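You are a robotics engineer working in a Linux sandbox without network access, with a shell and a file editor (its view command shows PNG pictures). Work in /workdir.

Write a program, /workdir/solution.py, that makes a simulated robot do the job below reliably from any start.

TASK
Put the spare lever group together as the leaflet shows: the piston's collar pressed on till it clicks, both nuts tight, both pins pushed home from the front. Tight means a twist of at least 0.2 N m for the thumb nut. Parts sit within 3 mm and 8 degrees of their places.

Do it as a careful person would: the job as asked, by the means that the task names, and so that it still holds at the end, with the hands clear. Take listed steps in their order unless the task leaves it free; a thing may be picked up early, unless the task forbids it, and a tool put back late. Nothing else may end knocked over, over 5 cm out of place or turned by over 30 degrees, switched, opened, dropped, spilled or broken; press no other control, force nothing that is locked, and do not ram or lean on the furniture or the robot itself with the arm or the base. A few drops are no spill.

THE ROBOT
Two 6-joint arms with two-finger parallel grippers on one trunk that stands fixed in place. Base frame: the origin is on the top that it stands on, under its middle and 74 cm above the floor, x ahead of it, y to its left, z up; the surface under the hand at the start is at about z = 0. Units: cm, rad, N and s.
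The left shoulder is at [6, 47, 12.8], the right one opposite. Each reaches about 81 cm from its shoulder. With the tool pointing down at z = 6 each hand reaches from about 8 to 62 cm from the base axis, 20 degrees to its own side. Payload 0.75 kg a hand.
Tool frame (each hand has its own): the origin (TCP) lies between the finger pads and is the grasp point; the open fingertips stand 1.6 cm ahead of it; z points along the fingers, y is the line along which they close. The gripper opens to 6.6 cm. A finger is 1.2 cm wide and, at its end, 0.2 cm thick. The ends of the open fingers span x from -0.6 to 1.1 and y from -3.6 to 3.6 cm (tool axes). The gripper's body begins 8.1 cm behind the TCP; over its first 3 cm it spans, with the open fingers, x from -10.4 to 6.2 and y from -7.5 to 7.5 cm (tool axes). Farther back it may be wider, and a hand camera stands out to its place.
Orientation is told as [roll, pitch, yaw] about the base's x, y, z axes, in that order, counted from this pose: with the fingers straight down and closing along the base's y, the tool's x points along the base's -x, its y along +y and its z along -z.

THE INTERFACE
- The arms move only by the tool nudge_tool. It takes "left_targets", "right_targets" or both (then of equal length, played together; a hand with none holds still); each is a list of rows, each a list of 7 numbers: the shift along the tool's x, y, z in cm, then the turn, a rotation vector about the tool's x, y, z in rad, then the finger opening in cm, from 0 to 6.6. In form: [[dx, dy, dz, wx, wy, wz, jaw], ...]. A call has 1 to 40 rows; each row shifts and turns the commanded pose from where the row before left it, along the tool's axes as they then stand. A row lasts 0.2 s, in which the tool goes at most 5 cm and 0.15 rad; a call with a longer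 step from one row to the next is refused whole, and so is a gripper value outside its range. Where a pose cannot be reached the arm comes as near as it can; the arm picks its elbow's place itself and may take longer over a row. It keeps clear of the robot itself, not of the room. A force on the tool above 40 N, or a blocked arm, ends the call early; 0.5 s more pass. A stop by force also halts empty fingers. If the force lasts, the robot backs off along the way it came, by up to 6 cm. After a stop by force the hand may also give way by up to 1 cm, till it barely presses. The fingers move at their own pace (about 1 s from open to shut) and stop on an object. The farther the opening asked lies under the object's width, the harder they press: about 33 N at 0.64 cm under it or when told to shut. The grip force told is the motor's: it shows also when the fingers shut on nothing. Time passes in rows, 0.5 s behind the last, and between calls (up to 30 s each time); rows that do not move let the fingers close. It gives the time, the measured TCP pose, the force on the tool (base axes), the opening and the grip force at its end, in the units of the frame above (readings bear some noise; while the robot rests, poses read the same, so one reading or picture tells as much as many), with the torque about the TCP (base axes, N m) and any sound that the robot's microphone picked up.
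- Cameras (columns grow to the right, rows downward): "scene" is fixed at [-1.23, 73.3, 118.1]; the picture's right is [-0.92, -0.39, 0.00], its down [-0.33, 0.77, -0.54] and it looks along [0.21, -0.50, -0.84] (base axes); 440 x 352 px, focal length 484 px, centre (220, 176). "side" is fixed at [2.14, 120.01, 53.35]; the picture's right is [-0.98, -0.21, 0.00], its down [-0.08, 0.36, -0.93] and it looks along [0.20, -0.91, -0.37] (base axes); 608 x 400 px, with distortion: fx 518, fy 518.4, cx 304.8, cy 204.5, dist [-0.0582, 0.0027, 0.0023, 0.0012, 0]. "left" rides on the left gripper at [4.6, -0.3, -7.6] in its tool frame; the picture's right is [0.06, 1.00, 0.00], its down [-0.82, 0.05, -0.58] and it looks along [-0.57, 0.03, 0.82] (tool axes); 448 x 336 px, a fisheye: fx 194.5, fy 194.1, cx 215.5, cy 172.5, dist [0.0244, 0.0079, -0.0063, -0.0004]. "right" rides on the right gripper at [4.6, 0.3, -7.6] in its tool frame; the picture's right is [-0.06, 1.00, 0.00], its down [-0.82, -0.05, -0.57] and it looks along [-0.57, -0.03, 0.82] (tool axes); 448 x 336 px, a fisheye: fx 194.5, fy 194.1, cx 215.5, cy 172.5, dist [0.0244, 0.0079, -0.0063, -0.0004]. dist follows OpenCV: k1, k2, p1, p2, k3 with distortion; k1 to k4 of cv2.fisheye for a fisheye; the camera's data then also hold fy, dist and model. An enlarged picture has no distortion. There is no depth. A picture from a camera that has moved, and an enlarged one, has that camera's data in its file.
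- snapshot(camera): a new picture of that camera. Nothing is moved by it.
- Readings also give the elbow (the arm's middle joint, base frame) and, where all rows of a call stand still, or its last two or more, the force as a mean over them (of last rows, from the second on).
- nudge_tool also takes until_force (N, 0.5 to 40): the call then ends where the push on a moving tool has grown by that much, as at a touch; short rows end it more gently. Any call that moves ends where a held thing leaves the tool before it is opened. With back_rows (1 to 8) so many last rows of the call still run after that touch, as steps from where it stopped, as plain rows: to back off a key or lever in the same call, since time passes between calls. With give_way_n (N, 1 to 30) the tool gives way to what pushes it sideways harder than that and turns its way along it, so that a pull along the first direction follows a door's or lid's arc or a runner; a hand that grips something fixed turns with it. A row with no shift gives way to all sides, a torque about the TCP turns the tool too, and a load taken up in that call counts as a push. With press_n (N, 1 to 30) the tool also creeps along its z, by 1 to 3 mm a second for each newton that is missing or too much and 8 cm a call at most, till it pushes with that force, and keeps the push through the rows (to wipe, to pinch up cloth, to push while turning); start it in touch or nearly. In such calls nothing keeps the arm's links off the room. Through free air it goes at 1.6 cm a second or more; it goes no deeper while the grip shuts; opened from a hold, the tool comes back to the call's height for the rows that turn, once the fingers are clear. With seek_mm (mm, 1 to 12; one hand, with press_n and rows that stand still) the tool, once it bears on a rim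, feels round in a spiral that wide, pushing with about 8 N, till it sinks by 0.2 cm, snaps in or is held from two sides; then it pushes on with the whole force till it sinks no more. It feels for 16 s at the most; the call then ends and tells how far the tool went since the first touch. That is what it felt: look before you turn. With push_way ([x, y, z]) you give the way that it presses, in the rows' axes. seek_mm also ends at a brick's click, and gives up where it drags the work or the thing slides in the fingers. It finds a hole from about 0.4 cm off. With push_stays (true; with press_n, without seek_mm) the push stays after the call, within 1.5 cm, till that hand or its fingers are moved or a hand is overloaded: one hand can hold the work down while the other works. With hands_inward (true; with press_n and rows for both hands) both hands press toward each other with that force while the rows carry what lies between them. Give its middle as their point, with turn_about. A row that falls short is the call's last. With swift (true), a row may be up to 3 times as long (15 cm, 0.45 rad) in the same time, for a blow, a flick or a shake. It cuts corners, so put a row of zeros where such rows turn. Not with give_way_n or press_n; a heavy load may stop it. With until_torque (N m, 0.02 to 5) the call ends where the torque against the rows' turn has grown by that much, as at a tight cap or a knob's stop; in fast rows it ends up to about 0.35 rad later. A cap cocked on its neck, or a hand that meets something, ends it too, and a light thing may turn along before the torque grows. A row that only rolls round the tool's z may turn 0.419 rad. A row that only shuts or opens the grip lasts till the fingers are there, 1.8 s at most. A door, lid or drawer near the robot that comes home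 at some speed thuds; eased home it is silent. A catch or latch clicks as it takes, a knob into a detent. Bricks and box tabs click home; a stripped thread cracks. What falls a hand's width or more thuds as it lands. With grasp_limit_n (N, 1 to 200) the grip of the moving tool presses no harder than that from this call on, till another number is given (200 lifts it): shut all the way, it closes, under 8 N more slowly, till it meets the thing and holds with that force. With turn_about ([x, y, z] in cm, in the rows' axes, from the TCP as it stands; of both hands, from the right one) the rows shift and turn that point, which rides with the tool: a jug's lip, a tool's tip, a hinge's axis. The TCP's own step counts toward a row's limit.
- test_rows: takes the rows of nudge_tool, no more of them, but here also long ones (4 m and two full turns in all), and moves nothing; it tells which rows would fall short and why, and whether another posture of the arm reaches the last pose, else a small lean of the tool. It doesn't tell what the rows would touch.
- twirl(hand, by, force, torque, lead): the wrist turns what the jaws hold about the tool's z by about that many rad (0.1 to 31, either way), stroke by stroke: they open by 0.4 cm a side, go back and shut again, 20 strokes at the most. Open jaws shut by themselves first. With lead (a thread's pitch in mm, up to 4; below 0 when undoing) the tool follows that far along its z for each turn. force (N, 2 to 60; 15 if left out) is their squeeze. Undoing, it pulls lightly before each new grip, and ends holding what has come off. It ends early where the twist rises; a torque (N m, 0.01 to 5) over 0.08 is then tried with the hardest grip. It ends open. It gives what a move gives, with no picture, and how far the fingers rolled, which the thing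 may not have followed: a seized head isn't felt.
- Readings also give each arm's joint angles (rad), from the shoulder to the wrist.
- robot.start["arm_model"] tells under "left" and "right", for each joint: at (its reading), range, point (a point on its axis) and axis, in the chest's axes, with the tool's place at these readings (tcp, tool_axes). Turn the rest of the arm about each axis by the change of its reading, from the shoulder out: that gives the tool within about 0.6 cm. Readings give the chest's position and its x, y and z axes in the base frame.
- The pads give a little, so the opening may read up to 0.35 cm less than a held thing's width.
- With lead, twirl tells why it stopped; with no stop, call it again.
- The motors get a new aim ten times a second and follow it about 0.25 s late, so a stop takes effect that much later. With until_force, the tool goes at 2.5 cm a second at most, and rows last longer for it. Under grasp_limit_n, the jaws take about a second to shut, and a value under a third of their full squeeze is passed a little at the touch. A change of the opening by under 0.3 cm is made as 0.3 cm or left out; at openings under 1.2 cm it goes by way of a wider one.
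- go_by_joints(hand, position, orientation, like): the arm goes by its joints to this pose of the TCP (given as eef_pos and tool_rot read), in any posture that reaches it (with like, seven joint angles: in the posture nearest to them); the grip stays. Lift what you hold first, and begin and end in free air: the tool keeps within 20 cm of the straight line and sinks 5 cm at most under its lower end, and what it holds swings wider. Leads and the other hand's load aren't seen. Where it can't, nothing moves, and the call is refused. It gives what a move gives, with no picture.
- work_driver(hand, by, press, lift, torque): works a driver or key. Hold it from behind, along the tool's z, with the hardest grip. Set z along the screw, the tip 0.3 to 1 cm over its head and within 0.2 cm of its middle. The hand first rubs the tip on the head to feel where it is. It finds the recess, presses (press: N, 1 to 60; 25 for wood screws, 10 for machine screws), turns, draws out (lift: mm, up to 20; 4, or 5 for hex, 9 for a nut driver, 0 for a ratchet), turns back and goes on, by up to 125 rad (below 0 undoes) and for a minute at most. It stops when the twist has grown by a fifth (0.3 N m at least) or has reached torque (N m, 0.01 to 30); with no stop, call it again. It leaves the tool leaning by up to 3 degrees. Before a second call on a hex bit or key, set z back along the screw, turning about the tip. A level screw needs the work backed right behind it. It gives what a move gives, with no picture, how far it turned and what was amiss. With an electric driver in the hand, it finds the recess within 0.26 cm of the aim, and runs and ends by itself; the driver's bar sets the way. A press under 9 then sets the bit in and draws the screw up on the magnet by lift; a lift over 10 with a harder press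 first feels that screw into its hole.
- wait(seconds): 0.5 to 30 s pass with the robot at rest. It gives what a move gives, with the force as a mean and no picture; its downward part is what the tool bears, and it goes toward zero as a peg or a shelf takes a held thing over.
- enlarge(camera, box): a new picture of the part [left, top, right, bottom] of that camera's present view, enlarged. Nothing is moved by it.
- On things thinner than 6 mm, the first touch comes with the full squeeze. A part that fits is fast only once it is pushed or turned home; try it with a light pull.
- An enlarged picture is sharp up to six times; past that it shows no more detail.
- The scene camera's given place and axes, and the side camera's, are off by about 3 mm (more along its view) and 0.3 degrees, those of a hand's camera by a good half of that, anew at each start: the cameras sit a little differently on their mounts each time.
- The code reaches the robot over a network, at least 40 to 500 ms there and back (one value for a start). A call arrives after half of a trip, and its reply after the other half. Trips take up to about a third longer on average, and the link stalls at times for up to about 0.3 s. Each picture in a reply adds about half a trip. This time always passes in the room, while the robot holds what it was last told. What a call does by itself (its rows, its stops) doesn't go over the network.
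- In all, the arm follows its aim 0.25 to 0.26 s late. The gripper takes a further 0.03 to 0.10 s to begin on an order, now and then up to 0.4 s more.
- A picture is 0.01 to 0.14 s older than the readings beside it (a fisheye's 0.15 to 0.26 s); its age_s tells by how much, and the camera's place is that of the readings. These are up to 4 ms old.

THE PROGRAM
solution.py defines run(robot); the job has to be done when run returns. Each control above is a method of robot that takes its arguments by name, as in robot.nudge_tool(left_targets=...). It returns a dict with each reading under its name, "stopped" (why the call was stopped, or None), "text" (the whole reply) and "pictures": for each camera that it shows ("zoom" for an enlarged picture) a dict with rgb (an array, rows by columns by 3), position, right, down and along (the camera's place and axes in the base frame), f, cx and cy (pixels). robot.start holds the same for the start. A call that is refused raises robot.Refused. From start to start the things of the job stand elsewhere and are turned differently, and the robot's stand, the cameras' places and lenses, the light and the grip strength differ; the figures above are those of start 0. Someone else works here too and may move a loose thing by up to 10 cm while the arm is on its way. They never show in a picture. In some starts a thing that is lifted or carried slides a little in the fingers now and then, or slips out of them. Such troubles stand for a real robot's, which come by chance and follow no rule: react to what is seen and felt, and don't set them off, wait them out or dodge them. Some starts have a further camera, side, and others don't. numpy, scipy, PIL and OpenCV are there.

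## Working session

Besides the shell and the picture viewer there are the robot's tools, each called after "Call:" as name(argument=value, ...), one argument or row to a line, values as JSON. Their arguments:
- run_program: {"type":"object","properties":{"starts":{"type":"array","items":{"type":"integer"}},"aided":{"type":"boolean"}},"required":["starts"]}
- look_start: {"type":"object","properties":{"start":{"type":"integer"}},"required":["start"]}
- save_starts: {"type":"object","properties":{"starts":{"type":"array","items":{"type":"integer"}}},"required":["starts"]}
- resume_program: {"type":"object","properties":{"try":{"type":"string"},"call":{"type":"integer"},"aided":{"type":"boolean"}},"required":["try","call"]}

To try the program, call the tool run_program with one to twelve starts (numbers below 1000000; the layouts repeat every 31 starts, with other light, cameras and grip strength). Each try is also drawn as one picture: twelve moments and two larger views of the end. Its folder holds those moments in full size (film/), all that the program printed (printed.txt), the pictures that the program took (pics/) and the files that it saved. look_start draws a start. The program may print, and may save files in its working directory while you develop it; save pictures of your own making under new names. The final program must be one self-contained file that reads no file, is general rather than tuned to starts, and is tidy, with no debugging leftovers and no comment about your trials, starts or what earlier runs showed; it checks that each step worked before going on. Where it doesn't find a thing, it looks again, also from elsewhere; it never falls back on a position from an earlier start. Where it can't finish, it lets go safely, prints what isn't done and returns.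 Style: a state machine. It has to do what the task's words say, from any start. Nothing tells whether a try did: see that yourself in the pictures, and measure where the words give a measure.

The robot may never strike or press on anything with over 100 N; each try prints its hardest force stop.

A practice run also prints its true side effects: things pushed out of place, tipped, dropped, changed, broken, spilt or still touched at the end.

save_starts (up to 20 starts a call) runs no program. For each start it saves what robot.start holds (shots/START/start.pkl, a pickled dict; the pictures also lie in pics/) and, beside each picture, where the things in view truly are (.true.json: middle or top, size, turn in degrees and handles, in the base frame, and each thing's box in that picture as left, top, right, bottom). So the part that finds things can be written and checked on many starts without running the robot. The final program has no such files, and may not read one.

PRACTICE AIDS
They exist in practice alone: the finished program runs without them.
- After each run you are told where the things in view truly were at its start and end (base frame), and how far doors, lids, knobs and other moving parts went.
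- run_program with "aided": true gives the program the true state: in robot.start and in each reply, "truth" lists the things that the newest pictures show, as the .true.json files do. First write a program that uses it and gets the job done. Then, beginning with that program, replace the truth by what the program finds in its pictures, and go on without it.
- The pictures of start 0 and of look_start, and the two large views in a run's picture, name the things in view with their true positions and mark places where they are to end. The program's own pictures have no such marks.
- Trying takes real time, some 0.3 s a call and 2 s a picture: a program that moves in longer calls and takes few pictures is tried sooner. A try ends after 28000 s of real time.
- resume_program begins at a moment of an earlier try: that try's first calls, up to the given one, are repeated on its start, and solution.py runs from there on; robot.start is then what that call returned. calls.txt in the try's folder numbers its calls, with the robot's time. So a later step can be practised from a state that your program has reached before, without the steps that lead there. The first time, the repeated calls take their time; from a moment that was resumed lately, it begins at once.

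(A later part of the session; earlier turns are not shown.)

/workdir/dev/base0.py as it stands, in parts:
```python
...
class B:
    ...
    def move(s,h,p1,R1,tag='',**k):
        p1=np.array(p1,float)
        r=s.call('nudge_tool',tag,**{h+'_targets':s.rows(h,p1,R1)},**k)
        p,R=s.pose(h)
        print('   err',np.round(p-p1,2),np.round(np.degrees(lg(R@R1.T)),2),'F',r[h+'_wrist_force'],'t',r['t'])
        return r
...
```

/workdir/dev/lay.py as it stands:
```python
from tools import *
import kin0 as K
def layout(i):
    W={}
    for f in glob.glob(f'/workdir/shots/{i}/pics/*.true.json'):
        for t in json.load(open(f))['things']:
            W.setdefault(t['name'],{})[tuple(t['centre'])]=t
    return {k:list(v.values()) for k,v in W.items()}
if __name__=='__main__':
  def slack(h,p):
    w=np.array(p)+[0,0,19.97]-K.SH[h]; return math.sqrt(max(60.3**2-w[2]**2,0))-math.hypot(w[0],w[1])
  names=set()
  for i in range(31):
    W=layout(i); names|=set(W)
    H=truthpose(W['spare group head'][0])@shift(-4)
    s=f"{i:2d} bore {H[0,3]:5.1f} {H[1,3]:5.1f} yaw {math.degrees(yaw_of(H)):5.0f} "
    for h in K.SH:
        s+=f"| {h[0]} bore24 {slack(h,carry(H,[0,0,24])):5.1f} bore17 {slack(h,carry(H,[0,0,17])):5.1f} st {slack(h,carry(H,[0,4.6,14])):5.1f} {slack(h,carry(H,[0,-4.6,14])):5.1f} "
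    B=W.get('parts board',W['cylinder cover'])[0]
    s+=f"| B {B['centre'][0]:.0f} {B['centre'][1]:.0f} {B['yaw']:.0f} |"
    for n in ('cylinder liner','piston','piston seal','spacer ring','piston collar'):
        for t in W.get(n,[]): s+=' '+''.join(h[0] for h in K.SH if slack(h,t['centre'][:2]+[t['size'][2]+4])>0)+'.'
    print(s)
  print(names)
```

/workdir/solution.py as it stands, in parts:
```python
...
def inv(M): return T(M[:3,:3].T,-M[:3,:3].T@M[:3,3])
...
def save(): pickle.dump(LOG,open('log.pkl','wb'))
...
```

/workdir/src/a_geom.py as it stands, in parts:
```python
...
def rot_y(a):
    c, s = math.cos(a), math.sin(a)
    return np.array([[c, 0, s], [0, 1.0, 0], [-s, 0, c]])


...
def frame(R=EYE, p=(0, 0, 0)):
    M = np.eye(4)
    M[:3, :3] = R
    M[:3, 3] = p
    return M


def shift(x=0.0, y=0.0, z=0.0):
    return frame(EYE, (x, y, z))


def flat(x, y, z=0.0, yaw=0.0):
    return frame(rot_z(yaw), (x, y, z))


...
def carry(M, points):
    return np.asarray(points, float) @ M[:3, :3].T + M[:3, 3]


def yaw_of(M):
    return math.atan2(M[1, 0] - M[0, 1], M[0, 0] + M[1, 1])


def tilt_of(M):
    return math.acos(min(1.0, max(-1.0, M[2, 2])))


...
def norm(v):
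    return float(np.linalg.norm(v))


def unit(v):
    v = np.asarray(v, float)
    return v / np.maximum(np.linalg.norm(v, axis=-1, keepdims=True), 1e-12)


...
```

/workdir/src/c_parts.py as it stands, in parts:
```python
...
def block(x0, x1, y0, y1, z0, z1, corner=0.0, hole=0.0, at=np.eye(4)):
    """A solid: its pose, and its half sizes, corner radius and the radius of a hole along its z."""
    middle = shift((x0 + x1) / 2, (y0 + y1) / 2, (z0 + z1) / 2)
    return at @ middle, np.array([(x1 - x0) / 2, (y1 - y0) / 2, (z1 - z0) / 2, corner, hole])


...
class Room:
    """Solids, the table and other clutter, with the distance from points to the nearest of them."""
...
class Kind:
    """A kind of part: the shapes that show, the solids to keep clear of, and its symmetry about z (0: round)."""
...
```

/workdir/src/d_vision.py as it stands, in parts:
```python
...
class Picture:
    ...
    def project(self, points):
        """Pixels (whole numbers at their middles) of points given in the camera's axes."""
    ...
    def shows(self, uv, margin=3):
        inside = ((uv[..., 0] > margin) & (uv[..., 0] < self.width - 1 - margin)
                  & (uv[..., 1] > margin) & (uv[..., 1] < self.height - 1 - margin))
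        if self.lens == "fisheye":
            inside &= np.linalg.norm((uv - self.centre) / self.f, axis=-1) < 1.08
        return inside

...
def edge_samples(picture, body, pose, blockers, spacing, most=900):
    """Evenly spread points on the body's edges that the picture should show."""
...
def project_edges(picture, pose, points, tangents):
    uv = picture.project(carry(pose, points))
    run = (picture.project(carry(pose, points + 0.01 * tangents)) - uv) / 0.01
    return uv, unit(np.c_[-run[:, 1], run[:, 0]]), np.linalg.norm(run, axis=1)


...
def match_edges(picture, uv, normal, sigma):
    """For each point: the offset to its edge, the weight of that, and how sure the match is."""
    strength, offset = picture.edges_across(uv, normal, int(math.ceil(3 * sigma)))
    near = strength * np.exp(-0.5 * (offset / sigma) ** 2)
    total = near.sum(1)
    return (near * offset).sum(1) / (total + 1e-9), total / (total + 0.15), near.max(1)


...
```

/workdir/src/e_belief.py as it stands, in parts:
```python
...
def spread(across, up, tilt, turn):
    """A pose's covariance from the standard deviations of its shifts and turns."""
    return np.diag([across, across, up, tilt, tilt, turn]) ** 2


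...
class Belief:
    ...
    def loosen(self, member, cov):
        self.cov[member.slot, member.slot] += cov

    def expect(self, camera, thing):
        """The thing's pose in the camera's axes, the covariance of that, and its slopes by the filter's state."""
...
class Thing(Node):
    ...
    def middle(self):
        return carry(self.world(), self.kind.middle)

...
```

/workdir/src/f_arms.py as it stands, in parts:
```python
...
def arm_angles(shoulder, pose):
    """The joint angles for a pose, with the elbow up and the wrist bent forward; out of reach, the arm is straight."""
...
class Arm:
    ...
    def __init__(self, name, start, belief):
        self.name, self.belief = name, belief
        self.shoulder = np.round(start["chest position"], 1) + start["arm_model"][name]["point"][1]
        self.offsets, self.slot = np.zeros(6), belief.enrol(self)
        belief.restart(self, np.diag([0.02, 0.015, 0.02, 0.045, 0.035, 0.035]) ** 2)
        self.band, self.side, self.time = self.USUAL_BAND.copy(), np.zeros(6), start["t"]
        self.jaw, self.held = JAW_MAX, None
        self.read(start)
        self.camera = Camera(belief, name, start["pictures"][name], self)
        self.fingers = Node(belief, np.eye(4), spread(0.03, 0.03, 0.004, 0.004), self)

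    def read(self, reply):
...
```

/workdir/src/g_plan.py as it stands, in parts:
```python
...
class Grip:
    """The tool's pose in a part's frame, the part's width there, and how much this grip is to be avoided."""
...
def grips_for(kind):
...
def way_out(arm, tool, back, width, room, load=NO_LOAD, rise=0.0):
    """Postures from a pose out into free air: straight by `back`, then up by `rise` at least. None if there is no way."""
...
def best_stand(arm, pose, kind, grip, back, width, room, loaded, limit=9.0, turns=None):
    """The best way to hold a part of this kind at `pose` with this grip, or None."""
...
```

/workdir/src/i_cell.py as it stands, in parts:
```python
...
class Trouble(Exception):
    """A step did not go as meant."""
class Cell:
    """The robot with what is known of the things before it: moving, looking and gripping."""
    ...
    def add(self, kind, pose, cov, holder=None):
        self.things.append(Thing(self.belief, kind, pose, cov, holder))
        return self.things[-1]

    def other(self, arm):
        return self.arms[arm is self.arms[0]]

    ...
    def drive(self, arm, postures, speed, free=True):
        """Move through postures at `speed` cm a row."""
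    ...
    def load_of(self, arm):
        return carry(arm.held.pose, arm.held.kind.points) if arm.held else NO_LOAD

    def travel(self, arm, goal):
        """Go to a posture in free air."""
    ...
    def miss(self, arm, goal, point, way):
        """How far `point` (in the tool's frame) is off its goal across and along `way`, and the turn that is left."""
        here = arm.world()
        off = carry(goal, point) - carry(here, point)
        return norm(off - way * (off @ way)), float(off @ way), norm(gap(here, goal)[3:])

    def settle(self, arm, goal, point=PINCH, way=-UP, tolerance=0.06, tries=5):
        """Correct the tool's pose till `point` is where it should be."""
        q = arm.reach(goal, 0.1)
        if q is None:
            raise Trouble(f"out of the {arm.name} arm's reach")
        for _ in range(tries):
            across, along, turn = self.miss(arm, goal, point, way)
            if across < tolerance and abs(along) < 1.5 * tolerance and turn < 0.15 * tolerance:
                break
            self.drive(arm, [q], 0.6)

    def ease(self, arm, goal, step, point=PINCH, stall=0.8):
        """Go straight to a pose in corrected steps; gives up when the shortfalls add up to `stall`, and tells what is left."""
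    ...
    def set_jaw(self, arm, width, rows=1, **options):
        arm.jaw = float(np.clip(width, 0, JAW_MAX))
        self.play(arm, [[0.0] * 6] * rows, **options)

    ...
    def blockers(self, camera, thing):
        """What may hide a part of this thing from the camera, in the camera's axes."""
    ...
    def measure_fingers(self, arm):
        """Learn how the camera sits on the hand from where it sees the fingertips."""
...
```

View /tmp/m1.png

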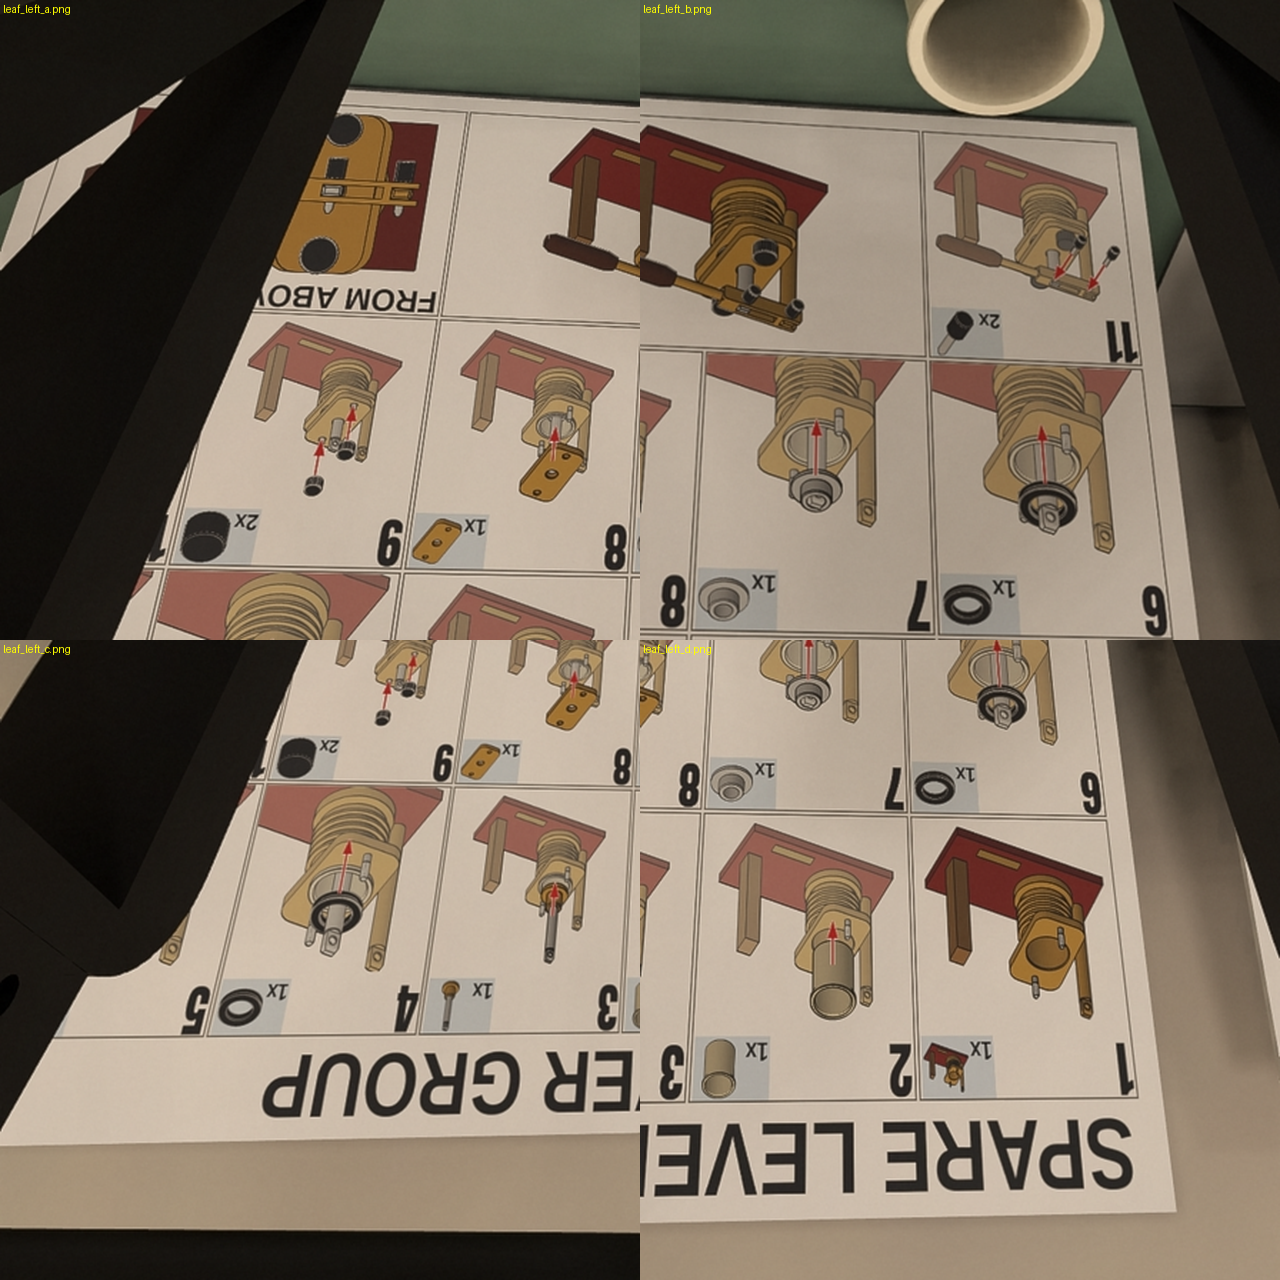

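View /tmp/m2.png

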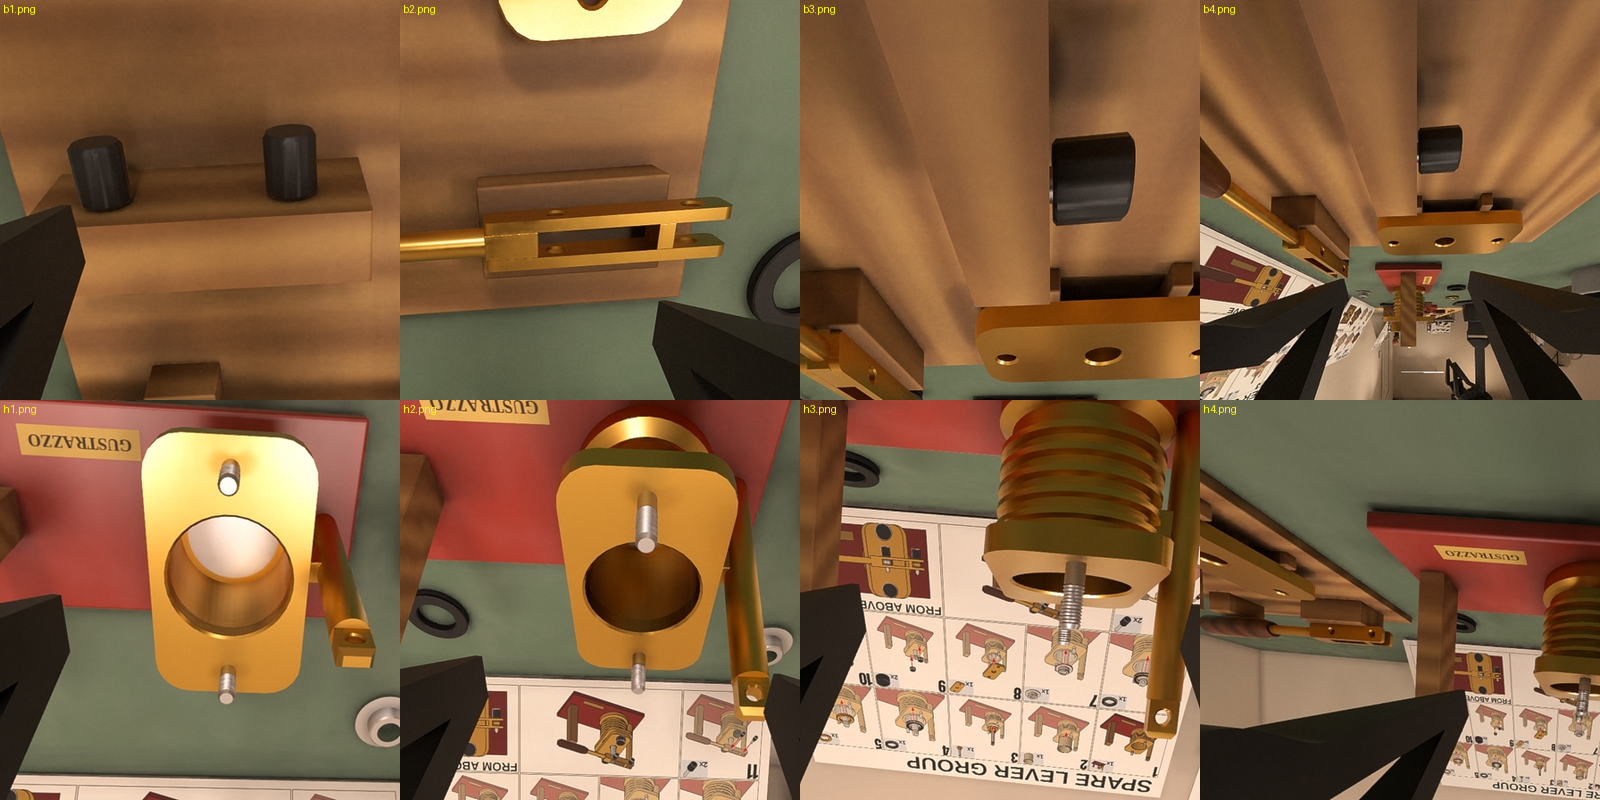

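```bash
cd /workdir; python3 - <<'E'
import sys; sys.path.insert(0,'dev')
from lay import *
for i in (0,7):
    W=layout(i)
    for k,v in W.items():
        for t in v: print(i,{a:b for a,b in t.items() if a!='box'})
E
cat runs/008_start16/calls.txt | head -5; cat runs/008_start16/printed.txt | head -30; ls runs/008_start16 runs/008_start16/pics | head -20
```

```text
0 {'name': 'spare group head', 'centre': [27.0, 6.0, 7.9], 'size': [21.2, 11.6, 15.8], 'yaw': 89.0, 'tilt': 0, 'foot_top_z': [0.0, 15.8]}
0 {'name': 'cylinder liner', 'centre': [47.2, 15.1, 3.2], 'size': [6.0, 6.0, 6.4], 'yaw': 58.0, 'tilt': 0, 'foot_top_z': [0.0, 6.4]}
0 {'name': 'piston', 'centre': [42.8, 34.7, 6.4], 'size': [4.7, 4.7, 12.8], 'yaw': -104.0, 'tilt': 0, 'foot_top_z': [0.0, 12.8]}
0 {'name': 'piston seal', 'centre': [23.0, 31.2, 0.4], 'size': [4.8, 4.8, 0.8], 'yaw': -112.0, 'tilt': 0, 'foot_top_z': [0.0, 0.8]}
0 {'name': 'piston seal', 'centre': [28.5, 39.6, 0.4], 'size': [4.8, 4.8, 0.8], 'yaw': -136.0, 'tilt': 0, 'foot_top_z': [0.0, 0.8]}
0 {'name': 'spacer ring', 'centre': [39.2, 6.1, 0.4], 'size': [4.6, 4.6, 0.8], 'yaw': 13.0, 'tilt': 0, 'foot_top_z': [0.0, 0.8]}
0 {'name': 'cylinder cover', 'centre': [29.2, -18.7, 2.3], 'size': [5.8, 11.6, 1.0], 'yaw': -63.0, 'tilt': 0, 'foot_top_z': [1.8, 2.8]}
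0 {'name': 'hand lever', 'centre': [42.4, -19.5, 3.9], 'size': [22.8, 2.2, 2.2], 'yaw': -63.0, 'tilt': 0, 'foot_top_z': [2.8, 5.0]}
0 {'name': 'cross pin', 'centre': [36.0, -26.0, 3.4], 'size': [1.4, 1.4, 4.1], 'yaw': -63.0, 'tilt': 91, 'foot_top_z': [2.6, 4.1]}
0 {'name': 'cross pin', 'centre': [38.2, -30.4, 3.4], 'size': [1.4, 1.4, 4.1], 'yaw': -63.0, 'tilt': 91, 'foot_top_z': [2.6, 4.1]}
0 {'name': 'piston collar', 'centre': [34.5, 25.3, 0.8], 'size': [4.4, 4.4, 1.6], 'yaw': -52.0, 'tilt': 0, 'foot_top_z': [0.0, 1.6]}
0 {'name': 'thumb nut', 'centre': [26.9, -29.9, 1.6], 'size': [2.6, 2.6, 1.6], 'yaw': -63.0, 'tilt': 0, 'foot_top_z': [0.8, 2.4]}
0 {'name': 'thumb nut', 'centre': [31.8, -35.2, 1.6], 'size': [2.6, 2.6, 1.6], 'yaw': 98.0, 'tilt': 0, 'foot_top_z': [0.8, 2.4]}
0 {'name': 'parts board', 'centre': [34.3, -23.4, 2.4], 'size': [23.0, 26.0, 4.8], 'yaw': -63.0, 'tilt': 0, 'foot_top_z': [0.0, 4.8]}
0 {'name': 'lever group leaflet', 'centre': [64.3, 2.2, 13.3], 'size': [42.0, 19.3, 26.5], 'yaw': -91.0, 'tilt': 0, 'foot_top_z': [0.0, 26.5]}
0 {'name': 'mill crank', 'centre': [41.6, 49.2, 16.3], 'size': [10.6, 2.6, 3.8], 'yaw': -90.0, 'tilt': 0, 'foot_top_z': [14.4, 18.2]}
7 {'name': 'spare group head', 'centre': [38.2, -10.4, 7.9], 'size': [21.2, 11.6, 15.8], 'yaw': -2.0, 'tilt': 0, 'foot_top_z': [0.0, 15.8]}
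7 {'name': 'cylinder liner', 'centre': [20.1, -7.7, 3.2], 'size': [6.0, 6.0, 6.4], 'yaw': 103.0, 'tilt': 0, 'foot_top_z': [0.0, 6.4]}
7 {'name': 'piston', 'centre': [47.6, 24.2, 6.4], 'size': [4.7, 4.7, 12.8], 'yaw': -82.0, 'tilt': 0, 'foot_top_z': [0.0, 12.8]}
7 {'name': 'piston seal', 'centre': [35.2, 18.1, 0.4], 'size': [4.8, 4.8, 0.8], 'yaw': 108.0, 'tilt': 0, 'foot_top_z': [0.0, 0.8]}
7 {'name': 'piston seal', 'centre': [36.8, 26.3, 0.4], 'size': [4.8, 4.8, 0.8], 'yaw': 78.0, 'tilt': 0, 'foot_top_z': [0.0, 0.8]}
7 {'name': 'spacer ring', 'centre': [24.6, 9.3, 0.4], 'size': [4.6, 4.6, 0.8], 'yaw': -165.0, 'tilt': 0, 'foot_top_z': [0.0, 0.8]}
7 {'name': 'cylinder cover', 'centre': [36.3, -29.2, 2.3], 'size': [5.8, 11.6, 1.0], 'yaw': -90.0, 'tilt': 0, 'foot_top_z': [1.8, 2.8]}
7 {'name': 'hand lever', 'centre': [47.8, -35.7, 3.9], 'size': [22.8, 2.2, 2.2], 'yaw': -90.0, 'tilt': 0, 'foot_top_z': [2.8, 5.0]}
7 {'name': 'cross pin', 'centre': [39.2, -38.7, 3.4], 'size': [1.4, 1.4, 4.1], 'yaw': -90.0, 'tilt': 91, 'foot_top_z': [2.6, 4.1]}
7 {'name': 'cross pin', 'centre': [39.3, -43.7, 3.4], 'size': [1.4, 1.4, 4.1], 'yaw': -90.0, 'tilt': 91, 'foot_top_z': [2.6, 4.1]}
7 {'name': 'piston collar', 'centre': [38.1, 4.8, 0.8], 'size': [4.4, 4.4, 1.6], 'yaw': -103.0, 'tilt': 0, 'foot_top_z': [0.0, 1.6]}
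7 {'name': 'thumb nut', 'centre': [29.0, -36.3, 1.6], 'size': [2.6, 2.6, 1.6], 'yaw': -150.0, 'tilt': 0, 'foot_top_z': [0.8, 2.4]}
7 {'name': 'thumb nut', 'centre': [29.7, -46.2, 1.6], 'size': [2.6, 2.6, 1.6], 'yaw': 47.0, 'tilt': 0, 'foot_top_z': [0.8, 2.4]}
7 {'name': 'crank nut', 'centre': [41.6, 43.4, 16.3], 'size': [2.6, 2.6, 1.9], 'yaw': -90.0, 'tilt': 0, 'foot_top_z': [15.4, 17.3]}
7 {'name': 'mill crank', 'centre': [41.6, 39.2, 16.3], 'size': [10.6, 2.6, 3.8], 'yaw': -90.0, 'tilt': 0, 'foot_top_z': [14.4, 18.2]}
7 {'name': 'mill hopper', 'centre': [41.6, 43.4, 11.5], 'size': [9.0, 9.0, 5.8], 'yaw': -90.0, 'tilt': 0, 'foot_top_z': [8.6, 14.4]}
1 1.2 s nudge_tool
2 3.1 s nudge_tool
3 3.9 s nudge_tool
4 4.7 s nudge_tool
5 5.5 s nudge_tool
runs/008_start16:
calls.txt
film
film.png
log.pkl
log.txt
pics
printed.txt
solution.py

runs/008_start16/pics:
000_left.json
000_left.png
000_right.json
000_right.png
000_scene.json
000_scene.png
000_side.json
000_side.png
```

```bash
cd /workdir; cat > src/h_moves.py <<'E'
# ---------------------------------------------------------------- planning to move a part

class Place:
    """Where a part is to rest: a pose on `holder`, or on the table if there is none.

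    The part comes along `axis` from `back` cm away and is let go `drop` cm before it is there.
    `gates` are the distances on that way at which it meets an opening.
    """

    def __init__(self, holder, pose, back, drop=0.05, gates=(), axis=UP):
        self.holder, self.pose, self.back, self.drop, self.gates, self.axis = holder, pose, back, drop, gates, axis

    def way(self):
        return self.holder.world()[:3, :3] @ self.axis if self.holder else self.axis

    def world(self, distance=0.0):
        return shift(*self.way() * distance) @ (self.holder.world() @ self.pose if self.holder else self.pose)


class Move:
    """An arm and a grip for a part, with how the arm stands to take it and to leave it."""

    def __init__(self, arm, grip, place, take, leave):
        self.arm, self.grip, self.place, self.take, self.leave = arm, grip, place, take, leave
        self.cost = grip.cost + take.cost + leave.cost


def wide_for(grip):
    return min(grip.width + 1.4, JAW_MAX)


def loose_for(grip):
    return min(grip.width + 0.7, JAW_MAX)


def way_off(kind, pose, grip, holder=None):
    """The straight way by which a part is taken up; the open fingers come by it too."""
    if kind is PIN and holder:
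        return -2.8 * pose[:3, 2]
    ends = carry(pose @ grip.pose, PINCH)[2]
    return UP * max(1.0, carry(pose, kind.points)[:, 2].max() - ends + 0.7)


def stand_to_take(arm, kind, pose, grip, room, holder=None, limit=9.0):
    return best_stand(arm, pose, kind, grip, way_off(kind, pose, grip, holder), wide_for(grip), room, True, limit)


def stand_to_leave(arm, kind, place, grip, room, limit=9.0):
    back = place.way() * (place.back - place.drop)
    return best_stand(arm, place.world(place.drop), kind, grip, back, loose_for(grip), room, True, limit)


def best_move(kind, pose, holder, place, rooms, limit=9.0):
    """The best way for one of the arms in `rooms` to bring a part from `pose` to its place; None if there is none."""
    best = None
    for grip in sorted(grips_for(kind), key=lambda g: g.cost):
        for arm, room in rooms.items():
            left = (best.cost if best else limit) - grip.cost
            leave = left > 0 and stand_to_leave(arm, kind, place, grip, room, left)
            take = leave and stand_to_take(arm, kind, pose, grip, room, holder, left - leave.cost)
            if take:
                best = Move(arm, grip, place, take, leave)
    return best


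def free_spots(kind, room, toward):
    """Places on the table with room round them, the roomiest and nearest to `toward` first."""
    lying = {PIN: shift(z=0.69) @ ALONG_X, LEVER: shift(z=0.8) @ frame(rot_y(-0.02))}.get(kind, np.eye(4))
    yaws = np.arange(8) * math.pi / 4 if kind in (PIN, LEVER) else np.arange(4) * math.pi / 4 if kind.symmetry else [0.0]
    above = Room([], table=False)
    above.back, above.size, above.clutter = room.back, room.size, room.clutter
    rated = []
    for x, y, yaw in itertools.product(np.arange(8, 48, 2.5), np.arange(-30, 31, 2.5), yaws):
        pose = flat(x, y, 0, yaw) @ lying
        free = above.distance(carry(pose, kind.points[::4]), 6.0).min()
        if free > 2.0:
            rated.append((0.08 * norm(pose[:2, 3] - toward) + 0.25 * (6.0 - free) ** 1.5, pose))
    return [Place(None, pose, 1.5) for _, pose in sorted(rated, key=lambda r: r[0])]


def first_move(thing, place, rooms):
    """The move that brings a thing to its place, or else to a spot on the table from which that can be done."""
    kind, pose = thing.kind, thing.world()
    best = best_move(kind, pose, thing.holder, place, rooms)
    cost = best.cost if best else math.inf
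    if cost < 4.0:
        return best
    spots = free_spots(kind, next(iter(rooms.values())), np.array([18.0, 0.0]))
    tried = []
    for spot in spots:
        if len(tried) >= (4 if cost < math.inf else 24):
            break
        if all(norm(gap(spot.pose, other) * (1, 1, 1, 8, 8, 8)) > 6 for other in tried):
            tried.append(spot.pose)
            first = best_move(kind, pose, thing.holder, spot, rooms, min(9.0, cost - 2.5))
            second = first and best_move(kind, spot.pose, None, place, rooms, min(9.0, cost - 2.5 - first.cost))
            if second:
                best, cost = first, first.cost + second.cost + 2.5
    return best


E
cat > src/j_hands.py <<'E'
# ---------------------------------------------------------------- taking, carrying and setting down

SOFT_GRIP_N = 5.0
HEAD_TOP = np.array([(x, y, z) for x, z in ((-5.6, 15.8), (3.5, 9.1), (-3.5, 9.1)) for y in (-1, 1)] + [
    (0, y, z) for y in (-5.8, 5.8) for z in (9.1, 11.5)])


class Hands(Cell):
    """The cell with the skills that all parts need."""

    def rooms(self, thing):
        return {arm: self.room(arm, [thing], alone=True) for arm in self.arms}

    def park(self, arm):
        rest = arm_angles(arm.shoulder, frame(DOWNWARD, (22, arm.shoulder[1], 32)))
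        if np.abs(arm.q - rest).max() > 0.1:
            self.travel(arm, rest)

    def look(self, arm, things, points=None):
        """Measure things in one picture from the hand; gives a fit or None for each."""
        if points is None:
            points = np.vstack([carry(t.world(), HEAD_TOP) if t.kind is HEAD else t.points() for t in things])
        picture = self.picture(arm.camera, points)
        return [self.measure(picture, arm.camera, thing) for thing in things]

    def look_at_load(self, arm, others=(), points=None):
        """See how the part lies in the fingers now, with other things in the same picture."""
        self.belief.loosen(arm.held, np.diag([0.06, 0.01, 0.06, 0.004, 0.015, 0.004]) ** 2)
        fits = self.look(arm, [arm.held, *others], points)
        if fits[0] is None:
            self.belief.loosen(arm.held, np.diag([0.4, 0.03, 0.4, 0.02, 0.15, 0.03]) ** 2)
            fits[0] = self.look(arm, [arm.held])[0]
        if fits[0] is None:
            raise Trouble(f"the {arm.held.kind.name} is not seen in the hand")
        return fits[1:]

    def follow(self, arm, way, speed=1.2):
        if way:
            self.drive(arm, way, speed)

    def take(self, thing, move):
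        """Come down on a part, looking at it twice, grip it and lift it into free air."""
        arm, grip, kind = move.arm, move.grip, thing.kind
        room = self.room(arm, [thing], alone=True)

        def tool():
            return thing.world() @ move.take.turn @ grip.pose

        def back():
            return way_off(kind, thing.world(), grip, thing.holder)

        self.park(self.other(arm))
        self.set_jaw(arm, wide_for(grip))
        way = way_out(arm, tool(), back(), arm.jaw, room, rise=4.0) or move.take.way
        self.travel(arm, way[-1])
        for closer in (True, False):
            self.belief.loosen(thing, spread(0.1, 0.0, 0.0, 0.01 * bool(kind.symmetry)))
            if self.look(arm, [thing])[0] is None:
                raise Trouble(f"the {kind.name} is not where it was")
            if closer:
                self.settle(arm, shift(*back()) @ tool(), tolerance=0.2, tries=2, speed=1.2)
        self.settle(arm, shift(*back()) @ tool(), way=-unit(back()), tolerance=0.1)
        if self.ease(arm, tool(), 0.9) > 0.35:
            raise Trouble(f"the fingers met something beside the {kind.name}")
        self.settle(arm, tool(), tolerance=0.08, tries=2)
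        out = back()
        self.set_jaw(arm, 0.0, grasp_limit_n=SOFT_GRIP_N if kind is SEAL else 200)
        if not -0.6 < arm.width - grip.width < 0.3:
            raise Trouble(f"the grip on the {kind.name} is {arm.width:.2f} cm wide")
        pose = inv(arm.world()) @ thing.world()
        pose[1, 3] = inv(grip.pose)[1, 3]
        thing.put(pose, np.diag([0.12, 0.04, 0.12, 0.015, 0.04, 0.02]) ** 2, arm)
        arm.held, arm.grip_width = thing, arm.width
        way = way_out(arm, arm.world(), out, arm.width, room, self.load_of(arm))
        if way is None:
            raise Trouble(f"no way to lift the {kind.name}")
        self.follow(arm, way[1:], 0.8)
        self.look_at_load(arm)

    def let_go(self, arm, place, turn, cov):
        """Open the fingers a little, and draw the hand back into free air."""
        thing = arm.held
        self.set_jaw(arm, arm.grip_width + 0.8, rows=3, grasp_limit_n=200)
        arm.held = None
        thing.put(place.pose @ turn, cov, place.holder)
        self.withdraw(arm, place.way(), [thing])

    def withdraw(self, arm, axis, near):
        """Back off along an axis till the fingers are past the things that they are `near`, then go up."""
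        ends = carry(arm.world(), PINCH)
        past = max(float(((t.points() - ends) @ axis).max()) for t in near) + 0.6
        room = self.room(arm, near)
        for distance in (past, 1.5, 0.5):
            way = way_out(arm, arm.world(), axis * max(0.5, min(distance, past)), arm.width, room, rise=2.0)
            if way:
                return self.follow(arm, way[1:], 1.0)
        raise Trouble(f"no way out for the {arm.name} hand")

    def bring(self, arm, place, guides=(), offset=None):
        """Carry the held part to the start of its way in, and through each gate; gives the turn that it has there."""
        thing, kind = arm.held, arm.held.kind
        stand = stand_to_leave(arm, kind, place, Grip(inv(thing.pose), arm.width, 0), self.room(arm, alone=True), 30.0)
        if stand is None:
            raise Trouble(f"the {kind.name} cannot be brought to its place in this grip")
        self.park(self.other(arm))
        self.travel(arm, stand.way[-1])

        def tool(distance):
            aside = offset(distance) if offset else np.zeros(3)
            return shift(*aside) @ place.world(distance) @ stand.turn @ inv(thing.pose)

        def lead():
            return carry(thing.pose, LEADS.get(kind, (0, 0, 0)))

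        self.look_at_load(arm, guides)
        self.settle(arm, tool(place.back), lead(), tolerance=0.2, tries=2, speed=1.0)
        for gate in place.gates:
            if self.miss(arm, tool(gate + 0.5), lead(), -place.way())[1] > 0.6:
                self.ease(arm, tool(gate + 0.5), 1.0, lead())
            self.look_at_load(arm, guides)
            self.settle(arm, tool(gate + 0.4), lead(), -place.way())
            if self.ease(arm, tool(max(gate - 0.6, place.drop)), 0.35, lead()) > 0.3:
                raise Trouble(f"the {kind.name} does not go in")
        if self.ease(arm, tool(place.drop), 0.8, lead()) > 0.3:
            raise Trouble(f"the {kind.name} stops short")
        return stand.turn


LEADS = {PIN: (0, 0, 2.5), LEVER: (POST_X / 2, 0, -0.8)}


E
python3 - <<'E'
import re
p='/workdir/src/i_cell.py'; s=open(p).read()
s=s.replace("tolerance=0.06, tries=5):","tolerance=0.06, tries=5, speed=0.6):").replace("self.drive(arm, [q], 0.6)","self.drive(arm, [q], speed)")
open(p,'w').write(s)
p='/workdir/src/f_arms.py'; s=open(p).read()
s=s.replace("self.jaw, self.held = JAW_MAX, None","self.jaw, self.held, self.grip_width = JAW_MAX, None, 0.0")
open(p,'w').write(s)
E
cat > dev/build.py <<'E'
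"""python3 dev/build.py [experiment.py] [KEY=value ...]: builds solution.py; with no arguments the clean one."""
import sys,glob
src=''.join(open(f).read().rstrip('\n')+'\n\n\n' for f in sorted(glob.glob('/workdir/src/*.py'))).rstrip('\n')+'\n'
args=sys.argv[1:]
if args:
    opts={a.split('=')[0]:eval(a.split('=',1)[1]) for a in args if '=' in a}
    src+='\nDEV = '+repr(opts)+'\n'+open('/workdir/dev/harness.py').read()
    for a in args:
        if a.endswith('.py'): src+='\n'+open('/workdir/dev/'+a).read()
open('/workdir/solution.py','w').write(src)
compile(src,'solution.py','exec'); print(len(src.splitlines()),'lines')
E
cat > dev/harness.py <<'E'
import pickle, time, os, sys, traceback, functools
from PIL import Image
np.set_printoptions(suppress=True,linewidth=200,precision=2)
class G: n=0; log=None; truth={}; t=0; depth=0; cpu=0; pics=0; t0=time.time(); last=None
def say(*a):
    if G.log is None: G.log=open('log.txt','w')
    print(f'{G.n:4d} {G.t:6.1f}',' '*G.depth,*a,file=G.log,flush=True)
NAMES={'spare group head':HEAD,'parts board':BOARD,'cylinder liner':LINER,'piston':PISTON,'piston seal':SEAL,'spacer ring':SPACER,'piston collar':COLLAR,'cylinder cover':COVER,'thumb nut':NUT,'hand lever':LEVER,'cross pin':PIN}
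CENTRE={HEAD:(4,0,7.9),BOARD:(0,0,2.41),LINER:(0,0,3.2),PISTON:(0,0,6.4),SEAL:(0,0,.4),SPACER:(0,0,.4),COLLAR:(0,0,.8),COVER:(0,0,.5),NUT:(0,0,.8),LEVER:(5.42,0,0),PIN:(0,0,.45)}
def truth_list(r):
    t=r.get('truth')
    if isinstance(t,dict): t=t.get('things',[])
    return t or []
def true_pose(t):
    k=NAMES[t['name']]; M=flat(*t['centre'],math.radians(t['yaw']))
    if k is PIN: M=M@ALONG_Y
    return M@shift(*-np.array(CENTRE[k]))
def versus(thing):
    c=carry(thing.world(),CENTRE[thing.kind]); ts=[t for t in truth_list(G.last or {}) if NAMES.get(t['name']) is thing.kind]
    if not ts: return ''
    t=min(ts,key=lambda t:norm(c-t['centre']))
    return f"err {c-t['centre']} tilt {math.degrees(tilt_of(thing.world())):.1f}/{t['tilt']} yaw {math.degrees(yaw_of(thing.world())):.1f}/{t['yaw']}"
class Tap:
    def __init__(s,robot): s.r=robot; s.start=robot.start; s.Refused=robot.Refused
    def __getattr__(s,name):
        f=getattr(s.r,name)
        def call(**k):
            r=f(**k); G.n+=1; G.t=r.get('t',G.t)
            if truth_list(r): G.last=r
            if name in('enlarge','snapshot'): return r
            h=k.get('hand') or ('left' if 'left_targets' in k else 'right')
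            rows=k.get(h+'_targets',[]); o={a:b for a,b in k.items() if 'targets' not in a}
            extra=[l for l in r['text'].splitlines() if not l.startswith(('t:','left','right','chest','truth'))]
            if h+'_eef_pos' in r: say('.',name[:5],h[0],len(rows),o or '','pos',np.array(r[h+'_eef_pos']),'F',np.array(r[h+'_wrist_force']),'M',np.array(r[h+'_moment']),'w',r[h+'_width'],r[h+'_finger_force'],str(extra)[:400] if extra else '')
            else: say('.',name,r['text'][:400])
            if name not in ('nudge_tool','wait'): say('   ',{a:b for a,b in r.items() if not a.startswith(('left','right','chest','truth','text','pictures'))})
            return r
        return call
    def __reduce__(s): return (str,('robot',))
def draw(pic,body,pose,blockers,im=None,col=(0,255,255)):
    im=pic.rgb.copy() if im is None else im
    p,t,_=edge_samples(pic,body,pose,blockers,5,1500)
    if len(p):
        uv,n,_=project_edges(pic,pose,p,t); sure=match_edges(pic,uv,n,1.0)[2]
        for (u,v),k in zip(uv,sure): cv2.circle(im,(int(round(u*16)),int(round(v*16))),10,col if k>0.4 else (255,0,255),-1,cv2.LINE_AA,4)
    return im
def short(a):
    if isinstance(a,(Arm,Camera,Kind)): return a.name
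    if isinstance(a,Thing): return a.kind.name
    if isinstance(a,(float,np.floating)): return f'{a:.2f}'
    if isinstance(a,(int,str,bool)): return str(a)
    return '_'
def traced(cls,*names):
    for name in names:
        if not hasattr(cls,name): continue
        def make(f,name):
            def g(self,*a,**k):
                say(name+'('+','.join(map(short,a))+')'); G.depth+=1
                try: r=f(self,*a,**k)
                finally: G.depth-=1
                if isinstance(r,(float,bool,str)): say(' ->',short(r))
                return r
            return g
        setattr(cls,name,make(getattr(cls,name),name))
_locate=locate
def locate(*a,**k):
    G.fit=_locate(*a,**k); return G.fit
_measure=Cell.measure
def measure(self,pic,cam,thing,*a,**k):
    t0=time.process_time(); before=thing.world(); rel=self.belief.expect(cam,thing); bl=self.blockers(cam,thing); G.fit=None
    fit=_measure(self,pic,cam,thing,*a,**k); f=fit or G.fit; sd=np.sqrt(np.diag(rel[1]))
    if f:
        off=gap(rel[0],f.pose)
        say('  see',thing.kind.name,'OK' if fit else 'REJECTED',f'score {f.score:.2f} n {f.count} chi {off@np.linalg.solve(rel[1],off):.1f} off',off[:3],np.degrees(off[3:]).round(1),f'sd {sd[:3].max():.2f}',versus(thing),f'cpu {time.process_time()-t0:.1f}')
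    else: say('  see',thing.kind.name,'NONE')
    if DEV.get('draw',1):
        pic.over=draw(pic,thing.kind.body,f.pose if f else rel[0],bl,getattr(pic,'over',None),(0,255,255) if fit else (255,255,0))
        Image.fromarray(pic.over).save(f'v{G.n:04d}.jpg',quality=88)
    return fit
Cell.measure=measure
_settle=Cell.settle
def settle(self,arm,goal,point=PINCH,way=-UP,*a,**k):
    r=_settle(self,arm,goal,point,way,*a,**k); m=self.miss(arm,goal,point,way)
    say(f'  settled across {m[0]:.2f} along {m[1]:.2f} turn {math.degrees(m[2]):.1f}'); return r
Cell.settle=settle
traced(Cell,'travel','ease')
traced(Hands,'take','bring','let_go','park','withdraw')
def checkpoint(obj,name):
    pickle.dump((G.n,obj),open(f'ck_{name}.pkl','wb')); say('CHECKPOINT',name,G.n)
Kind.__reduce__=lambda k:(kind_named,(k.name,))
def kind_named(name): return next(k for k in NAMES.values() if k.name==name)
class Loader(pickle.Unpickler):
    def find_class(s,m,n): return globals()[n] if n in globals() and not m.startswith(('numpy','builtins')) else super().find_class(m,n)
def restore(path,tap):
    G.n,obj=Loader(open(path,'rb')).load(); return obj
def aided_things(cell,truths):
    out={}
    for t in truths:
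        k=NAMES.get(t['name'])
        if k and not any(norm(carry(x.world(),CENTRE[k])-t['centre'])<1 for x in out.get(k,[])):
            cov=spread(0.15,0.02,0.003,0.02 if k.symmetry else 0.001) if k is not PIN else spread(.1,.1,.02,.02)
            out.setdefault(k,[]).append(cell.add(k,true_pose(t),cov))
    return out
class BoxClutter:
    def __init__(s,truths):
        S=[]
        for t in truths:
            if t['name'] in NAMES: continue
            M=flat(*t['centre'],math.radians(t['yaw'])); x,y,z=np.array(t['size'])/2
            if 'leaflet' in t['name']: S.append(block(-x,x,-y+2,y,-z,z,at=M))
            else: S.append(block(-x,x,-y,y,-z,z,at=M))
        s.room=Room(S,table=False)
    def distance(s,p): return s.room.distance(p,10.)
E
cat > dev/x1.py <<'E'
def seats(head):
    return [(LINER,Place(head,shift(z=3.0),6.7,1.25,[6.12])),(PISTON,Place(head,shift(z=3.0),7.0,0.05,[6.4])),
      (SEAL,Place(head,shift(z=3.8),12.6,5.5,[12.0,5.6])),(SPACER,Place(head,shift(z=4.6),11.8,4.7,[11.2,4.8])),(SEAL,Place(head,shift(z=5.4),11.0,3.9,[10.4,4.0])),
      (COLLAR,Place(head,shift(z=6.2),10.2,2.4,[9.6,3.2]))]
def run(robot):
    tap=Tap(robot)
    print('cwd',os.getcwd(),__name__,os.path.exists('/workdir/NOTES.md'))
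    try:
        cell=Hands(tap); T=truth_list(robot.start); G.last=robot.start
        W=aided_things(cell,T); cell.clutter=BoxClutter(T)
        head=W[HEAD][0]
        for arm in cell.arms:
            cell.measure_fingers(arm)
            for t in [head,W[BOARD][0]]+W[LINER]+W[COVER]:
                if arm.camera.lens.shows(arm.camera.lens.project(carry(inv(arm.camera.world()),t.middle())),60): cell.look(arm,[t])
            say(arm.name,np.degrees(arm.offsets))
        for i,(kind,place) in enumerate(seats(head)[:DEV.get('steps',6)]):
            thing=W[kind].pop(0)
            while True:
                t0=time.process_time(); move=first_move(thing,place,cell.rooms(thing))
                say('PLAN',kind.name,move.arm.name,f'cost {move.cost:.2f} grip {move.grip.cost:.2f} direct {move.place is place} cpu {time.process_time()-t0:.1f}')
                cell.take(thing,move)
                guides=[head]+([piston] if i>1 else []) if move.place is place else []
                turn=cell.bring(move.arm,move.place,guides)
                cell.let_go(move.arm,move.place,turn,spread(.04,.3,.01,.02))
                cell.look(move.arm,guides+[thing])
                if move.place is place: break
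            if kind is PISTON: piston=thing
            try: checkpoint((cell,W),str(i))
            except Exception as e: say('ck failed',e)
    except Exception:
        say(traceback.format_exc()); print(traceback.format_exc()[-600:])
    print('calls',G.n,'t',G.t,'real',round(time.time()-G.t0),'cpu',round(time.process_time()))
E
python3 dev/build.py x1.py steps=2
cat > dev/off.py <<'E'
"""Offline planning on saved starts."""
import sys,glob,json,pickle,time
src=''.join(open(f).read()+'\n\n' for f in sorted(glob.glob('/workdir/src/*.py')))
DEV={'draw':0}
exec(compile(src,'src','exec')); exec(open('/workdir/dev/harness.py').read())
G.log=open('/tmp/off.log','w')
class Fake:
    def __init__(s,i): s.start=pickle.load(open(f'/workdir/shots/{i}/start.pkl','rb'))
def truths(i):
    return list({(t['name'],tuple(t['centre'])):t for f in glob.glob(f'/workdir/shots/{i}/pics/*.true.json') for t in json.load(open(f))['things']}.values())
E
cat > /tmp/t1.py <<'E'
exec(open('/workdir/dev/off.py').read()); exec(open('/workdir/dev/x1.py').read())
cell=Hands(Fake(0)); T=truths(0); W=aided_things(cell,T); cell.clutter=BoxClutter(T); head=W[HEAD][0]
for kind,place in seats(head):
    thing=W[kind].pop(0); t0=time.time(); move=first_move(thing,place,cell.rooms(thing))
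    print(kind.name,move.arm.name,f'cost {move.cost:.2f} grip {move.grip.cost:.2f} direct {move.place is place} cpu {time.time()-t0:.1f}',move.take.way[0],move.leave.way[0])
    thing.put(place.pose,spread(.1,.1,.01,.01),head)
E
python3 /tmp/t1.py
```

```text
1621 lines
liner left cost 0.13 grip 0.07 direct True cpu 0.2 [-0.64  0.56  1.3  -0.07  1.16  0.47] [-1.14  0.42  1.38  0.01  1.2  -0.08]
piston left cost 0.07 grip 0.00 direct True cpu 0.0 [-0.33  0.14  1.73  0.    1.27  1.49] [-1.14  0.51  1.07  0.    1.56  0.45]
seal left cost 0.13 grip 0.07 direct True cpu 0.1 [-0.76 -0.21  2.58  0.03  0.62 -0.14] [-1.14  0.42  1.38  0.01  1.2  -0.08]
spacer ring left cost 0.20 grip 0.07 direct True cpu 0.2 [-0.86  0.83  0.97 -0.07  1.46 -0.55] [-1.07  0.48  1.28 -0.14  1.35 -1.81]
seal left cost 0.13 grip 0.07 direct True cpu 0.1 [-0.32 -0.19  2.57  0.01  0.62 -0.05] [-1.14  0.42  1.38  0.01  1.2  -0.08]
collar left cost 0.01 grip 0.00 direct True cpu 0.1 [-0.65  0.22  2.01  0.    0.91 -0.  ] [-1.14  0.53  1.21  0.    1.41  0.45]
```

Call:
run_program(
  starts=[0],
  aided=true,
)

```text
start 0: the program ran to its end; ended at 76 s after 60 calls; force stops 0; side effects: lg piston is still touched; picture: runs/009_start0/film.png
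truly, at the start (base frame, cm): spare group head middle [27.0, 6.0, 7.9], turned 89.0 degrees; cylinder liner middle [47.2, 15.1, 3.2], turned 58.0 degrees; piston middle [42.8, 34.7, 6.4], turned -104.0 degrees; piston seal middle [23.0, 31.2, 0.4], turned -112.0 degrees; piston seal middle [28.5, 39.6, 0.4], turned -136.0 degrees; spacer ring middle [39.2, 6.1, 0.4], turned 13.0 degrees; cylinder cover middle [29.2, -18.7, 2.3], turned -63.0 degrees; hand lever middle [42.4, -19.5, 3.9], turned -63.0 degrees; cross pin middle [36.0, -26.0, 3.4], turned -63.0 degrees; cross pin middle [38.2, -30.4, 3.4], turned -63.0 degrees; piston collar middle [34.5, 25.3, 0.8], turned -52.0 degrees; thumb nut middle [26.9, -29.9, 1.6], turned -63.0 degrees; thumb nut middle [31.8, -35.2, 1.6], turned 98.0 degrees; parts board middle [34.3, -23.4, 2.4], turned -63.0 degrees; lever group leaflet middle [64.3, 2.2, 13.3], turned -91.0 degrees; mill crank middle [41.6, 49.2, 16.3], turned -90.0 degrees
truly, at the end (base frame, cm): spare group head middle [27.0, 6.0, 7.9], turned 89.0 degrees; cylinder liner middle [27.0, 2.0, 6.4], turned 58.0 degrees; piston middle [42.8, 34.7, 6.4], turned -104.0 degrees; piston seal middle [23.0, 31.2, 0.4], turned -112.0 degrees; piston seal middle [28.5, 39.6, 0.4], turned -136.0 degrees; spacer ring middle [39.2, 6.1, 0.4], turned 13.0 degrees; cylinder cover middle [29.2, -18.7, 2.3], turned -63.0 degrees; hand lever middle [42.4, -19.5, 3.9], turned -63.0 degrees; cross pin middle [36.0, -26.0, 3.4], turned -63.0 degrees; cross pin middle [38.2, -30.4, 3.4], turned -63.0 degrees; piston collar middle [34.5, 25.3, 0.8], turned -52.0 degrees; thumb nut middle [26.9, -29.9, 1.6], turned -63.0 degrees; thumb nut middle [31.8, -35.2, 1.6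], turned 98.0 degrees; mill crank middle [41.6, 49.2, 16.3], turned -90.0 degrees; mill hopper middle [41.6, 53.4, 11.5], turned -90.0 degrees; crank nut middle [41.6, 53.4, 16.3], turned -90.0 degrees
cwd /workdir/runs/009_start0 <run_path> True
Traceback (most recent call last):
  File "solution.py", line 1610, in run
    cell.take(thing,move)
    ~~~~~~~~~^^^^^^^^^^^^
  File "solution.py", line 1533, in g
    try: r=f(self,*a,**k)
           ~^^^^^^^^^^^^^
  File "solution.py", line 1412, in take
    raise Trouble(f"the grip on the {kind.name} is {arm.width:.2f} cm wide")
<run_path>.Trouble: the grip on the piston is 1.52 cm wide

calls 60 t 75.5 real 42 cpu 4
```

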